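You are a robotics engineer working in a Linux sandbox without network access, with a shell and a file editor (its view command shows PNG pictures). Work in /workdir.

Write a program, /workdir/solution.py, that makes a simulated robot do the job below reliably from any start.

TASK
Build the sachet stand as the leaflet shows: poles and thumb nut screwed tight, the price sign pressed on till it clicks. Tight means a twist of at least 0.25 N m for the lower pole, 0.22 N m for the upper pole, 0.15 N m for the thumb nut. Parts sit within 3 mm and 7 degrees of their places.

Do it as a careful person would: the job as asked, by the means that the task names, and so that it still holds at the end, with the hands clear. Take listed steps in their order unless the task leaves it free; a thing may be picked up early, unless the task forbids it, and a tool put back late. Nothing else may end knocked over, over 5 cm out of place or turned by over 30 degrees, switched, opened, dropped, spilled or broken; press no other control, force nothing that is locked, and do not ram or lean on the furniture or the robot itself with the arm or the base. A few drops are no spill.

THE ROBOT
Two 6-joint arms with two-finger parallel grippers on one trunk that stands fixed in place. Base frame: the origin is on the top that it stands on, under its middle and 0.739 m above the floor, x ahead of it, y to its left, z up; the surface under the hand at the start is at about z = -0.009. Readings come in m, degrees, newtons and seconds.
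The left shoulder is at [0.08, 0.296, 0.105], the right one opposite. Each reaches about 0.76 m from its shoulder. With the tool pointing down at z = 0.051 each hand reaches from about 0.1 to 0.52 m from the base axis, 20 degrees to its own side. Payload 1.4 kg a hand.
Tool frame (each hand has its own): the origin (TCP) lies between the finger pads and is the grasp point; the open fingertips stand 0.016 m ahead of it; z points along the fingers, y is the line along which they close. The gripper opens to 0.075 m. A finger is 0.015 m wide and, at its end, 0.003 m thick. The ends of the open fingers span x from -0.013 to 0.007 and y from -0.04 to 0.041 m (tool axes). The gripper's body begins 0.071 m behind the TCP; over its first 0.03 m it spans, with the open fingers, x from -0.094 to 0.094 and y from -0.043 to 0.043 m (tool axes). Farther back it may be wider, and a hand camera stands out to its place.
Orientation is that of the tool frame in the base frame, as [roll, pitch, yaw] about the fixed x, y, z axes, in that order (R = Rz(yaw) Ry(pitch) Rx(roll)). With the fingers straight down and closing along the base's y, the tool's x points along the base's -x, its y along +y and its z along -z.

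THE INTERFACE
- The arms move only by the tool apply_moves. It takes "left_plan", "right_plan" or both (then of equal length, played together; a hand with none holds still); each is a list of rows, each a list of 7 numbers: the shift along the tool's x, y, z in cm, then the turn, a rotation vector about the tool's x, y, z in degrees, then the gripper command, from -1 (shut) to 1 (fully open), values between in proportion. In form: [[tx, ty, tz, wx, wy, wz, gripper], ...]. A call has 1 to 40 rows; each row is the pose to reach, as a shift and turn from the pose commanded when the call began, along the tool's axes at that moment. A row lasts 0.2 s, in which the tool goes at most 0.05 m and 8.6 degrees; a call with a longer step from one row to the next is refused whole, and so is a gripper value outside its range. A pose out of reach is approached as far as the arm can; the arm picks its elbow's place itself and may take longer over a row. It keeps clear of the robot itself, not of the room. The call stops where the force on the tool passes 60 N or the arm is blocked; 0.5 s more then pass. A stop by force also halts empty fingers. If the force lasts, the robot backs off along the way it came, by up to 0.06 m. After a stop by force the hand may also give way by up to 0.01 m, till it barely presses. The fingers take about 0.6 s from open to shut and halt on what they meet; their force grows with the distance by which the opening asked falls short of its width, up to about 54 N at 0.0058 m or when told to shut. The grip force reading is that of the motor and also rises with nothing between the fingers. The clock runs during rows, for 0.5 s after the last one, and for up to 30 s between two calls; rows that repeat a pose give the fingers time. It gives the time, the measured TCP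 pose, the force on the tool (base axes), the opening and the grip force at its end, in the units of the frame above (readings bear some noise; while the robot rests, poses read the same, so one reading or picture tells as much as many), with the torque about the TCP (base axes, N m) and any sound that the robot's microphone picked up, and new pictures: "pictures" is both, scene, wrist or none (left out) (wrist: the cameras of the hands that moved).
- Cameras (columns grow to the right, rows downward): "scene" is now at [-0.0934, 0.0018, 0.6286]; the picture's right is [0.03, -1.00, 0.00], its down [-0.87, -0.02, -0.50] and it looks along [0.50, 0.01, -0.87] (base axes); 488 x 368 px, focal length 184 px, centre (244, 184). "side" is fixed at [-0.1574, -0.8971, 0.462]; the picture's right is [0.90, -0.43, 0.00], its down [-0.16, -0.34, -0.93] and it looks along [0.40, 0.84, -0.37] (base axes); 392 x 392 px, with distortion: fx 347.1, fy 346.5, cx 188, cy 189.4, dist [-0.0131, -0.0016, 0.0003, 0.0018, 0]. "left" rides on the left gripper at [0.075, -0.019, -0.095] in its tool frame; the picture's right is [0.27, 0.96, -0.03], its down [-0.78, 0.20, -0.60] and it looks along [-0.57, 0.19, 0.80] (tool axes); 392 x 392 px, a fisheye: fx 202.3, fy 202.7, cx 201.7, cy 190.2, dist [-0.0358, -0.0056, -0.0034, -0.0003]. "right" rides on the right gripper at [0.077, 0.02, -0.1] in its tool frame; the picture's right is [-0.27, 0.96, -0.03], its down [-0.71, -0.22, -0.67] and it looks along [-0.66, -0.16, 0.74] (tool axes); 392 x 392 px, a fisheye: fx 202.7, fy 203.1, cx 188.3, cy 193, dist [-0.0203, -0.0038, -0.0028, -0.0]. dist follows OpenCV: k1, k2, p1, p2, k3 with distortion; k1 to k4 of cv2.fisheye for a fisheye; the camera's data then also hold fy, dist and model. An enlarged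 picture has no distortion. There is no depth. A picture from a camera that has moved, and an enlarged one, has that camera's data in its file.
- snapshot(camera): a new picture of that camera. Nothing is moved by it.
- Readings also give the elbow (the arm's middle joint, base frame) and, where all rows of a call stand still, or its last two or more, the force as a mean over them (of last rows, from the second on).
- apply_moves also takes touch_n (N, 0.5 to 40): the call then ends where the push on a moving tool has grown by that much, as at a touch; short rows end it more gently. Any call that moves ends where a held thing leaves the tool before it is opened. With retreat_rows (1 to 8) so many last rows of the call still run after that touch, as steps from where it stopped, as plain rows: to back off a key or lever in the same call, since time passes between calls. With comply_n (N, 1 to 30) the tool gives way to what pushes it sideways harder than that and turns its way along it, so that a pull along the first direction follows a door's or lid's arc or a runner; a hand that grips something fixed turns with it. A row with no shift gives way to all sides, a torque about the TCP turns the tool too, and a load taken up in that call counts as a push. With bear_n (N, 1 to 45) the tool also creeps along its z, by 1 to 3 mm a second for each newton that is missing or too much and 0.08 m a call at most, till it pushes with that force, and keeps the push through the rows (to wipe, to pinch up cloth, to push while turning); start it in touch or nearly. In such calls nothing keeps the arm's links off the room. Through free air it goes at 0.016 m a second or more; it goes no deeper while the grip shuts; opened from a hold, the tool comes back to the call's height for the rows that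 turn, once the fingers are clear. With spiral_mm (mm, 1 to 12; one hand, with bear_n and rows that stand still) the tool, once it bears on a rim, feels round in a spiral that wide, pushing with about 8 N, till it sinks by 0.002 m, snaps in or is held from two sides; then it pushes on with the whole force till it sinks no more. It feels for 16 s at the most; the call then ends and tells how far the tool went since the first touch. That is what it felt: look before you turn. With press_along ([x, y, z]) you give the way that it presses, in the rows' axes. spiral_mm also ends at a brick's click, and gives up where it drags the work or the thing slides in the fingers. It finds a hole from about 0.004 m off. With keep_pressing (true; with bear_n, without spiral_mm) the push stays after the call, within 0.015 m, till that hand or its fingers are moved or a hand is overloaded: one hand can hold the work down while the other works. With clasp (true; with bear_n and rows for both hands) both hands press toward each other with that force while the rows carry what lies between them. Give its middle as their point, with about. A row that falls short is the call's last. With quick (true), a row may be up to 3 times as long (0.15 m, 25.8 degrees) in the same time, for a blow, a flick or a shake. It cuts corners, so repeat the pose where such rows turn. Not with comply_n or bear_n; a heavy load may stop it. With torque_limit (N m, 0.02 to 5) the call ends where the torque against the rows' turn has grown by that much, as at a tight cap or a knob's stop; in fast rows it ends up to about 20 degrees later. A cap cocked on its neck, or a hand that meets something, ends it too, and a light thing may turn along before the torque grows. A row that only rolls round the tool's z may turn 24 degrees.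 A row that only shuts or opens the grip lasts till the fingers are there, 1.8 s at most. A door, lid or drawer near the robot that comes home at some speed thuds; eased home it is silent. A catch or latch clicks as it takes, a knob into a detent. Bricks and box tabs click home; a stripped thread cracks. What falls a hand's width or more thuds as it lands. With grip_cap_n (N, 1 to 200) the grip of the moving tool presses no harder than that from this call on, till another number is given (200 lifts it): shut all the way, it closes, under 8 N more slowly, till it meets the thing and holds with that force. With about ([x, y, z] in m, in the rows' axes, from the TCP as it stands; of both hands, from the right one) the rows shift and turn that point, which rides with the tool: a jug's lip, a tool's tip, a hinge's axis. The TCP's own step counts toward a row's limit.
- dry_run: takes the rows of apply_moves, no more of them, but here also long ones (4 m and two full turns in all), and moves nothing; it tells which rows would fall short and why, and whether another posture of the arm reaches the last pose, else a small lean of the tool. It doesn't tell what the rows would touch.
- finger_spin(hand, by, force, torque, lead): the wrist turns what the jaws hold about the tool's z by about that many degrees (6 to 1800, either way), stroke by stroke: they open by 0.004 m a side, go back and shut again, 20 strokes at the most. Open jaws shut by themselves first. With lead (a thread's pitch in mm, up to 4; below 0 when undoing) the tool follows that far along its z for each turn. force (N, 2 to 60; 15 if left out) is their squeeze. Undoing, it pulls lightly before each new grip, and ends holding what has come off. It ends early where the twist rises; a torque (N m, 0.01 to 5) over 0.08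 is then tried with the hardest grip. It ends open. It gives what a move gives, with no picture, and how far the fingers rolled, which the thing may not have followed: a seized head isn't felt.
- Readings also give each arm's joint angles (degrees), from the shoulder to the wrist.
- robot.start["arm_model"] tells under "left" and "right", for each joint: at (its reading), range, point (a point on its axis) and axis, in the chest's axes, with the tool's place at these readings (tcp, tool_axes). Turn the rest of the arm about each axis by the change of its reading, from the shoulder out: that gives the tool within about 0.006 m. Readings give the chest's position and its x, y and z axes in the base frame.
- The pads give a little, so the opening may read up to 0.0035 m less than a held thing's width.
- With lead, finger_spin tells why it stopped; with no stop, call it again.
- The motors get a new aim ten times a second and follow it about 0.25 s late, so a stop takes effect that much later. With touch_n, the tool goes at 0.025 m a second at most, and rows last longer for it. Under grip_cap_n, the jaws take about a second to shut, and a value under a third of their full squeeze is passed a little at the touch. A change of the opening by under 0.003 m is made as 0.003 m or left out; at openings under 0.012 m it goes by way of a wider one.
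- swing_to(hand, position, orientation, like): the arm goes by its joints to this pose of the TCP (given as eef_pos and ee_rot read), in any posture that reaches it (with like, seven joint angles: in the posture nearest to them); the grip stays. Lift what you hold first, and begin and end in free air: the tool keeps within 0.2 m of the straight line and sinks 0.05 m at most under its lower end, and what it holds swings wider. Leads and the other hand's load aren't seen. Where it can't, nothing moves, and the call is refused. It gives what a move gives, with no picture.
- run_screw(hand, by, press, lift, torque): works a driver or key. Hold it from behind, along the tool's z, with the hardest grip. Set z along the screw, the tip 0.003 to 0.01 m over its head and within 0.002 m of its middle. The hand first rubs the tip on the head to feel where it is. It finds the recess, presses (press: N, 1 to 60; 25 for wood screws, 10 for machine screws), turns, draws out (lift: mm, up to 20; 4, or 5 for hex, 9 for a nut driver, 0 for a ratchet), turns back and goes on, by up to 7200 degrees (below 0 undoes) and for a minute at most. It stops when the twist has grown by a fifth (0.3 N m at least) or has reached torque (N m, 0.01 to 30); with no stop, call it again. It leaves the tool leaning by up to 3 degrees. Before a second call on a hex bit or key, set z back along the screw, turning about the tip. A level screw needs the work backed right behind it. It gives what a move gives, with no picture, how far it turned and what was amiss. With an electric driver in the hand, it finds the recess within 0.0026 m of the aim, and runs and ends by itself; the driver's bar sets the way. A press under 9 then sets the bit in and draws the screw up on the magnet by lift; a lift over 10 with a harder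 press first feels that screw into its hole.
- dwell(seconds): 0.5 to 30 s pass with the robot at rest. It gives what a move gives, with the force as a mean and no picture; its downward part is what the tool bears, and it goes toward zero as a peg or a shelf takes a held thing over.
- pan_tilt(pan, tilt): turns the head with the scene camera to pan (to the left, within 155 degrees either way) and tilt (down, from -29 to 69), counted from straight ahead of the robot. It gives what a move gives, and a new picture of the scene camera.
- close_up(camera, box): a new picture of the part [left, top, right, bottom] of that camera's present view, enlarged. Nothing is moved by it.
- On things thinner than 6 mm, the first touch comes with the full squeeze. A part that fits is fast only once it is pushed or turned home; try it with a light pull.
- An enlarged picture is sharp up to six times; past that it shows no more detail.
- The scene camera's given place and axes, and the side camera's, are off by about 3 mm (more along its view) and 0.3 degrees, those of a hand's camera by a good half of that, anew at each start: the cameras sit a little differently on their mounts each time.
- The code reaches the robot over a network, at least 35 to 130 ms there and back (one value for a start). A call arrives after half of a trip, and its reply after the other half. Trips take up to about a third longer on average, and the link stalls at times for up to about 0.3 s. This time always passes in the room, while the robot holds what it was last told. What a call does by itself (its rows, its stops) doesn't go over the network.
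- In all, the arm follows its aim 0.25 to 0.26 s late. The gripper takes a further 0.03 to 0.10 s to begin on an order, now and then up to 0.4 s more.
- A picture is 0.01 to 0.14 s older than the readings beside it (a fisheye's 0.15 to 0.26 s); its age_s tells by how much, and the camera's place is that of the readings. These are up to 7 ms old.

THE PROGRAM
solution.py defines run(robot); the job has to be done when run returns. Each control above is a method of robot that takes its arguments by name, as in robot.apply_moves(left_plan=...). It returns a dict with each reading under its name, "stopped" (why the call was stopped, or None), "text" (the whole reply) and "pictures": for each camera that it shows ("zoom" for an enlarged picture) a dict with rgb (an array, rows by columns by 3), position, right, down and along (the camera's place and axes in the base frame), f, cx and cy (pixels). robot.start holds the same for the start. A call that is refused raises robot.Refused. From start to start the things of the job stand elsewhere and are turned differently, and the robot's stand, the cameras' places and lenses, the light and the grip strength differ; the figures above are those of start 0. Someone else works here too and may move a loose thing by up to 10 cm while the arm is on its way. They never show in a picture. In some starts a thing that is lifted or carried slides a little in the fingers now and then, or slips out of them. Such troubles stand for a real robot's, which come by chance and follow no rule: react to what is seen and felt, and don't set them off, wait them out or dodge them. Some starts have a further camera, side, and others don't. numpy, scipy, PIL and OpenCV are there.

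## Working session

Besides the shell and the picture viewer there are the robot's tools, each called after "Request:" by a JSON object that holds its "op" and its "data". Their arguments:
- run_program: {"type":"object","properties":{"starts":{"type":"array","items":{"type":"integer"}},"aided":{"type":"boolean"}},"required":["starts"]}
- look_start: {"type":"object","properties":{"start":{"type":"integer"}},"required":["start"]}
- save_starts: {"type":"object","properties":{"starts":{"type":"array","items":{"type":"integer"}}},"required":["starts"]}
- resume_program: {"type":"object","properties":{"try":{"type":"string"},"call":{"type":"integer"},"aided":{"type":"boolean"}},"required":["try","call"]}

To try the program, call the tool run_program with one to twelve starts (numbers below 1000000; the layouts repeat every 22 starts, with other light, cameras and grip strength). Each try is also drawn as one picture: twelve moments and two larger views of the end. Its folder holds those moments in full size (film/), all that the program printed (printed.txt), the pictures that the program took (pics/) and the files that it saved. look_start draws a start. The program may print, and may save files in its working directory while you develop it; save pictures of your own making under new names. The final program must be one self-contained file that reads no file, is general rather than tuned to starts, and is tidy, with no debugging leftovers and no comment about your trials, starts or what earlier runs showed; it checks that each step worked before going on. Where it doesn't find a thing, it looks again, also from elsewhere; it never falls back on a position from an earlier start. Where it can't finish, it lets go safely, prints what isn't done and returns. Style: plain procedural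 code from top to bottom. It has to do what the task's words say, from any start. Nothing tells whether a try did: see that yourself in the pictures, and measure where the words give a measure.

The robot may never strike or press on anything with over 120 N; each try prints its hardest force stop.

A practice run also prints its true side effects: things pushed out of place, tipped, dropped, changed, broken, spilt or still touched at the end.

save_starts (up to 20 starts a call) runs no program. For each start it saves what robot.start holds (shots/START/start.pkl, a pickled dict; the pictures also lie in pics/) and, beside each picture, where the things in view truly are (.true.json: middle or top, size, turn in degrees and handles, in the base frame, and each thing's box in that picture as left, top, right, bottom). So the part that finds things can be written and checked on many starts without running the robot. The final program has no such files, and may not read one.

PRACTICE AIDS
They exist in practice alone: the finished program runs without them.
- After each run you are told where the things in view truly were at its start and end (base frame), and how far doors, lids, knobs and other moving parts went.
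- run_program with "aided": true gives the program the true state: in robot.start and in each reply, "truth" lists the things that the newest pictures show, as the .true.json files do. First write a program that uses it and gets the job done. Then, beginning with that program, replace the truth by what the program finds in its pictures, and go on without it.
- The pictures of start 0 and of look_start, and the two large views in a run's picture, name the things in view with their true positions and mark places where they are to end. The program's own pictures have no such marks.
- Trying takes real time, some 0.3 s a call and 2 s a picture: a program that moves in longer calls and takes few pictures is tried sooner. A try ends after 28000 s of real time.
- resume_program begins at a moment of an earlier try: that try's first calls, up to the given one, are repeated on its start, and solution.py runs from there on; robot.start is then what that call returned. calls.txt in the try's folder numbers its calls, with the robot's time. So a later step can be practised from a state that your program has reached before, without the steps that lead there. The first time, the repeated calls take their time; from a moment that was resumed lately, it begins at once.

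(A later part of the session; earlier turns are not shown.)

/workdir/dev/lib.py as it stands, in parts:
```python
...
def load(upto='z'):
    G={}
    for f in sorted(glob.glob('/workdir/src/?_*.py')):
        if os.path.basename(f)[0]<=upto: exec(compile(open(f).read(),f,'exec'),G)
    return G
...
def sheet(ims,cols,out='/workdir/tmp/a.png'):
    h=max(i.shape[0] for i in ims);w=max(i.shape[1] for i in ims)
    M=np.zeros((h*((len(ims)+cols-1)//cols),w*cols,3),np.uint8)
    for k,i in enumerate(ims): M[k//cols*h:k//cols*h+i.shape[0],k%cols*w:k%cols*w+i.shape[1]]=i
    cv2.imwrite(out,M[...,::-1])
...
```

```bash
cd /workdir && ./dv 018_start0 97 165 'PLAN|SEARCH|DRY|fit|STEP|REFUSED|stopped|reach' 170 | head -36; echo; ./dv 018_start6 315 420 'PLAN|SEARCH|DRY|STEP|REFUSED|stopped|reach' 330 | head -8
```

```text
[97] fit scene collar sup .86 sh .76 sur 2 mm [.2 -.1 0.] deg [.1 1.9 1.4]
[97] STEP collar 0 True
[97] PLAN lower pole 3.9 right -.0 [.36 -.36 .01 0.]
[98] fit scene cover sup .82 sh .35 sur 3 mm [-.5 .6 -2.] deg [.1 4.3 6.8]
[99] fit scene nut sup .73 sh 1.00 sur 3 mm [.8 .1 1.5] deg [.1 1. .9]
[101] fit right lower pole sup .53 sh 1.00 sur 2 mm [.7 -0. -.5] deg [-.2 -.2 -.3]
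[103] fit right lower pole sup .51 sh 1.00 sur 3 mm [-.2 1.6 -.9] deg [-.4 -.5 -.4]
[107] fit right lower pole sup .69 sh .61 sur 1 mm [.3 .3 -1.5] deg [-.5 -.3 -.7]
[109] fit right lower pole sup .59 sh .60 sur 3 mm [-0. .4 .1] deg [-1.5 1.4 1.1]
[110] fit scene lower pole sup .65 sh .56 sur 5 mm [-1.5 -1. 1.1] deg [-.1 -1.9 1.4]
[117] fit right lower pole sup .63 sh 1.00 sur 5 mm [1.6 -.1 -.8] deg [-.4 .3 -.1]
[117] PLAN lower pole 4.0 right -.34 [.44 -.28 .01 0.]
[118] fit scene lower pole sup .73 sh .88 sur 3 mm [.3 -2. 2.4] deg [-.4 .4 0.]
[119] fit scene upper pole sup .74 sh 1.00 sur 0 mm [-.4 .4 -1.2] deg [-0. 5.3 8.9]
[121] fit right lower pole sup .47 sh 1.00 sur 1 mm [.7 .5 -.5] deg [.1 -.2 .1]
[123] fit right lower pole sup .66 sh 1.00 sur 1 mm [.8 -0. -.5] deg [-0. -0. -.3]
[128] fit right lower pole sup .66 sh .84 sur 0 mm [.5 -.2 -.1] deg [.4 .9 1.3]
[129] mv r 24} t 167.4 [.402,-.2923,.036] F [-2.1,-.9,-1.6] M [-.02,.04,-.03] w .0 30.6 stopped in row 24 (right hand): the held thing left the tool; the commanded pose i
[129] SEARCH lower pole
[132] fit scene lower pole sup .23 sh 1.00 sur 17 mm [6. 2.2 -3.8] deg [.3 -7.1 -11.6]
[132] PLAN lower pole 3.9 right -.0 [.22 -.13 .01 0.]
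[133] fit scene hook sup .83 sh 1.00 sur 1 mm [0. .2 -.2] deg [-0. -.1 -.2]
[134] fit scene upper pole sup .73 sh 1.00 sur 0 mm [-.1 .2 -.2] deg [-.2 -.6 -.8]
[136] fit right lower pole sup .08 sh .80 sur 33 mm [12.6 10.2 12.3] deg [-.2 -.8 1.6]
[136] SEARCH lower pole
[139] fit scene lower pole sup .24 sh 1.00 sur 15 mm [8.8 3.1 -2.3] deg [-0. -5.2 -8.9]
[139] PLAN lower pole 4.0 right -.0 [.27 -.11 .01 0.]
[140] fit scene hook sup .87 sh 1.00 sur 0 mm [0. -.1 1.1] deg [.3 0. 0.]
[141] fit scene upper pole sup .74 sh 1.00 sur 0 mm [-.1 .2 -.2] deg [-.1 -.4 -.5]
[143] fit right lower pole sup .08 sh .80 sur 43 mm [15.9 10. 13.3] deg [.1 1.2 -.6]
[143] SEARCH lower pole
[146] fit scene lower pole sup .24 sh 1.00 sur 17 mm [8.2 1.3 1.1] deg [-.3 -6.7 -11.7]
[146] PLAN lower pole 3.8 right -.0 [.22 -.13 .01 0.]
[147] fit scene hook sup .84 sh 1.00 sur 0 mm [.1 .2 1.9] deg [.4 -.3 .1]
[148] fit scene hook sup .82 sh 1.00 sur 1 mm [-0. .1 -.1] deg [-0. -.1 -.1]
[149] fit scene upper pole sup .74 sh 1.00 sur 0 mm [-.1 .2 -.2] deg [-.2 -.7 -1.1]

[315] STEP upper pole 0 True
[315] PLAN hub 3.0 right -1.0 [.36 -.22 -.01 1.]
[316] DRY right hand would fall short: row 6 (row 6: the arm would meet the robot's body; short by .056 m and 302.0 degrees; no clear posture reaches the last pose from here; it does with the tool turned by [.0,15.0,.0] degrees about the base axes)
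[316] PLAN hub 2.9 right -1.0 [.38 -.27 -.01 1.]
[322] mv r 7} t 574.3 [.1699,-.3571,.0674] F [.9,.0,.7] M [.03,.02,.03] w .0747 .0 right hand out of reach,approached as far as the arm can: row 1 (row 1: the arm would meet the robot's body; short by .004 m and .0 degrees)
[325] mv r 12} t 576.0 [.1708,-.3563,.0673] F [.8,-.3,-.3] M [.03,.0,-.01] w .0747 .0 right hand out of reach,approached as far as the arm can: row 1 (row 1: the arm would meet the robot's body; short by .008 m and .0 degrees)
[327] mv r 8} t 577.6 [.171,-.3561,.0673] F [-.6,-.8,-.6] M [.0,.01,.02] w .0747 .0 right hand out of reach,approached as far as the arm can: row 1 (row 1: the arm would meet the robot's body; short by .009 m and .0 degrees)
[329] mv r 8} t 579.2 [.171,-.3561,.0673] F [.0,-.1,-.1] M [.0,.03,.01] w .0747 .0 right hand out of reach,approached as far as the arm can: row 1 (row 1: the arm would meet the robot's body; short by .011 m and 1.0 degrees)
```

```bash
cd /workdir && ./dv 018_start2 540 580 'PLAN|SEARCH|DRY|STEP|REFUSED|stopped|reach|mv' 170 | head -24; echo; ./dv 018_start3 630 642 'PLAN|SEARCH|DRY|STEP|REFUSED|stopped|reach' 200 | head -5
```

```text
[540] STEP 3 0 True
[540] PLAN hook 4.6 left -.98 [.26 .14 -0. 1.]
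[545] mv l 26} t 878.1 [.2344,.4451,.0798] F [2.3,-5.3,.7] M [-.04,-.01,-.02] w .0254 .0 the left forearm leant on something,up to 45 N hardest press of base,trunk or arm
[545] PLAN hook 4.5 left -.91 [.13 -.18 -.01 1.]
[547] mv l 8} t 879.9 [.2159,.4233,.1099] F [3.6,-12.4,2.9] M [-.16,.21,.04] w .0254 .1 the left forearm leant on something,up to 65 N hardest press of base,trunk or arm 
[547] PLAN hook 4.3 left -1.0 [.22 -.14 -.01 1.]
[557] PLAN hook 3.0 left -.98 [.23 -.12 -.01 1.]
[578] PLAN hook 4.4 left -.81 False
[578] PLAN hook 4.8 right -.91 [.15 -.01 -.01 1.]
[578] PLAN hook 4.8 right -.91 [.19 -.02 -.01 1.]
[578] PLAN hook 4.8 right -.91 [.2 .03 -.01 1.]
[578] PLAN hook 4.8 right -.91 [.16 .02 -.01 1.]
[578] PLAN hook 4.8 right -.91 [.19 -.01 -.01 1.]
[578] PLAN hook 4.9 right -.91 [.15 -.06 -.01 1.]
[578] PLAN hook 4.8 right -.91 [.16 .02 -.01 1.]
[578] PLAN hook 4.8 right -.91 [.16 -.12 -.01 1.]
[578] PLAN hook 4.8 right -.91 [.16 .02 -.01 1.]
[578] PLAN hook 4.9 right -.91 [.18 -.01 -.01 1.]
[578] PLAN hook 4.9 right -.91 [.17 -.04 -.01 1.]
[578] PLAN hook 4.9 right -.91 [.15 -.11 -.01 1.]
[578] PLAN hook 4.9 right -.91 [.17 .01 -.01 1.]
[578] PLAN hook 4.9 right -.91 [.17 .01 -.01 1.]
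[578] PLAN hook 4.9 right -.91 [.16 -.07 -.01 1.]
[578] PLAN hook 4.9 right -.91 [.16 -.07 -.01 1.]

[641] STEP 5 0 True
[641] PLAN hook -1.0 left -.81 False
[641] PLAN hook -1.0 left -.81 False
[641] PLAN hook -1.0 left -.81 False
[641] PLAN hook -1.0 left -.81 False
```

```bash
cd /workdir && cat dev/mosaic0.py dev/lib.py; ls tmp/m*.png | head -3; python - <<'E'
import pickle
L=pickle.load(open('runs/007_start3/log.pkl','rb'))
print([type(x) for x in L]); t=L[3]; print(len(t), type(t[0]), t[0][0] if isinstance(t[0],tuple) else t[0].keys())
p=t[0][1] if isinstance(t[0],tuple) else t[0]
print({k:(v.shape if hasattr(v,'shape') else v) for k,v in p.items()})
E
ls shots
```

```text
import pickle,numpy as np,cv2
def mosaic(c,tiles):
    f=tiles[0]['f']
    cx=max(t['cx'] for t in tiles); cy=max(t['cy'] for t in tiles)
    Wd=int(cx-min(t['cx'] for t in tiles))+488; H=int(cy-min(t['cy'] for t in tiles))+368
    M=np.zeros((H,Wd,3),np.uint8)
    for t in tiles:
        k=f/t['f']
        cv2.warpAffine(t['rgb'],np.array([[k,0,cx-k*t['cx']],[0,k,cy-k*t['cy']]]),(Wd,H),M,borderMode=cv2.BORDER_TRANSPARENT)
    return dict(tiles[0],rgb=M,cx=cx,cy=cy)
if __name__=='__main__':
  for k in range(12):
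    s,park,c,tiles,log=pickle.load(open(f'runs/007_start{k}/log.pkl','rb'))
    if k==0:
        print({h:s['arm_model'][h]['range'] for h in ('left','right')}); print([(t['f'],t['cx'],t['cy']) for t in tiles]); print({a:b for a,b in log[0][3][0].items() if a!='rgb'}); print({a:b for a,b in log[0][2]['pictures']['left'].items() if a!='rgb'}); print({a:b for a,b in log[0][2].items() if a not in('pictures','truth','text')})
    m=mosaic(c,tiles); cv2.imwrite(f'tmp/m{k:02d}.png',m['rgb'][...,::-1]); print(m['rgb'].shape,end=' ')
import glob,pickle,sys,os
import numpy as np, cv2
def load(upto='z'):
    G={}
    for f in sorted(glob.glob('/workdir/src/?_*.py')):
        if os.path.basename(f)[0]<=upto: exec(compile(open(f).read(),f,'exec'),G)
    return G
NAMES={'stand foot':'foot','collar':'collar','slotted hub':'hub','hook arm':'hook','hub cover':'cover','lower pole':'lower pole','upper pole':'upper pole','thumb nut':'nut','price sign':'sign'}
def true_scale(truth):
    N={'stand foot':[140,140,42],'hook arm':[74],'slotted hub':[58],'upper pole':[25,25,126.7],'lower pole':[25,25,84]}
    a=b=0
    for t in truth:
        for n,s in zip(N.get(t['name'],[]),t['size']): a+=n*s*1000;b+=n*n
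    return a/b
def draw(view,fits,k=1.0,label=''):
    im=cv2.resize(np.clip(view.rgb*1.3,0,255).astype(np.uint8),None,fx=k,fy=k,interpolation=cv2.INTER_CUBIC)
    for fit in fits:
        if fit is None: continue
        for u,w in zip(fit.edges.pixels,fit.weight):
            cv2.circle(im,tuple(np.round(((u+.5)*k-.5)*16).astype(int)),14,(255,255,255) if w>0.3 else (255,0,255),-1,cv2.LINE_AA,4)
    cv2.putText(im,label,(2,12),0,0.42,(255,255,0),1,cv2.LINE_AA)
    return im
def sheet(ims,cols,out='/workdir/tmp/a.png'):
    h=max(i.shape[0] for i in ims);w=max(i.shape[1] for i in ims)
    M=np.zeros((h*((len(ims)+cols-1)//cols),w*cols,3),np.uint8)
    for k,i in enumerate(ims): M[k//cols*h:k//cols*h+i.shape[0],k%cols*w:k%cols*w+i.shape[1]]=i
    cv2.imwrite(out,M[...,::-1])
def enh(rgb,k=1.0,p=(0.5,90)):
    g=np.log(rgb.astype(np.float32).mean(2)+10); lo,hi=np.percentile(g,p); g=np.clip((g-lo)/(hi-lo),0,1)*255
    return cv2.cvtColor(cv2.resize(g.astype(np.uint8),None,fx=k,fy=k,interpolation=cv2.INTER_CUBIC),cv2.COLOR_GRAY2RGB)
tmp/m00.png
tmp/m01.png
tmp/m02.png
[<class 'dict'>, <class 'dict'>, <class 'dict'>, <class 'list'>, <class 'list'>]
9 <class 'dict'> dict_keys(['position', 'right', 'down', 'along', 'f', 'cx', 'cy', 'age_s', 'rgb'])
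{'position': (3,), 'right': (3,), 'down': (3,), 'along': (3,), 'f': 906.6, 'cx': 752.0, 'cy': 360.0, 'age_s': 0.096, 'rgb': (368, 488, 3)}
0
1
10
11
2
3
4
5
6
7
8
9
```

View /workdir/tmp/m03.png

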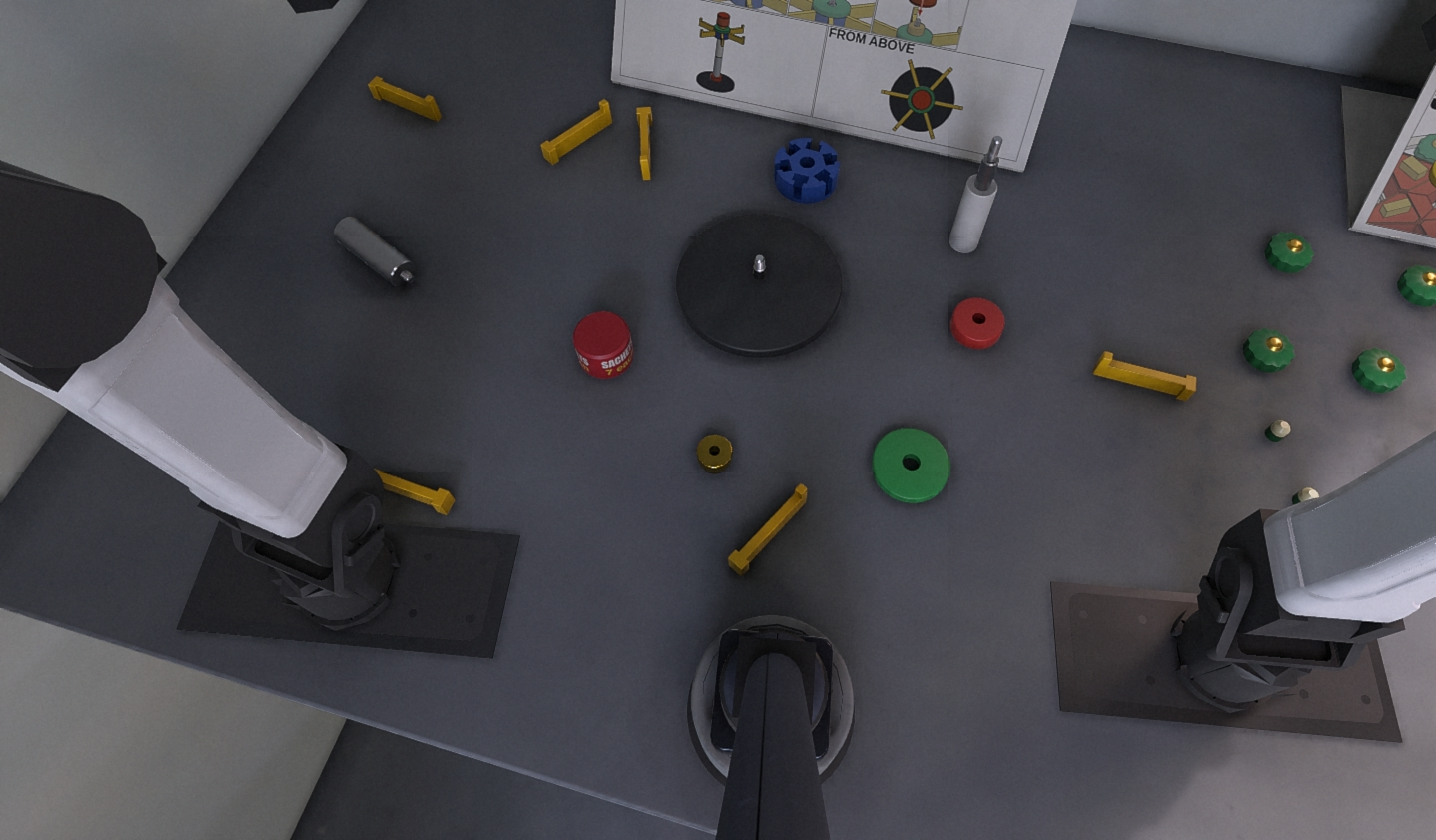

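```bash
cd /workdir && cat > tmp/td.py <<'E'
import sys; sys.path.insert(0,'dev')
from lib import *
ims=[]
for k in range(12):
    s,park,c,tiles,log=pickle.load(open(f'runs/007_start{k}/log.pkl','rb'))
    c=c if 'rgb' in c else c['pictures']['scene']
    X,Y=np.meshgrid(np.arange(0.9,-0.2,-0.005),np.arange(0.9,-0.9,-0.005),indexing='ij')
    P=np.stack([X,Y,X*0-0.005],-1)-c['position']; u=P@c['right']/(P@c['along'])*c['f']+c['cx']-.5; v=P@c['down']/(P@c['along'])*c['f']+c['cy']-.5
    im=cv2.remap(c['rgb'],u.astype('f'),v.astype('f'),cv2.INTER_CUBIC); cv2.putText(im,str(k),(2,14),0,.5,(255,255,0),1); ims.append(im)
    print(k,[(t['name'][:12],t['centre'],t['yaw']) for t in s['truth'] if 'leaflet' in t['name']])
sheet(ims,4)
E
python tmp/td.py
```

```text
0 []
1 []
2 []
3 []
4 []
5 []
6 []
7 []
8 []
9 []
10 []
11 []
```

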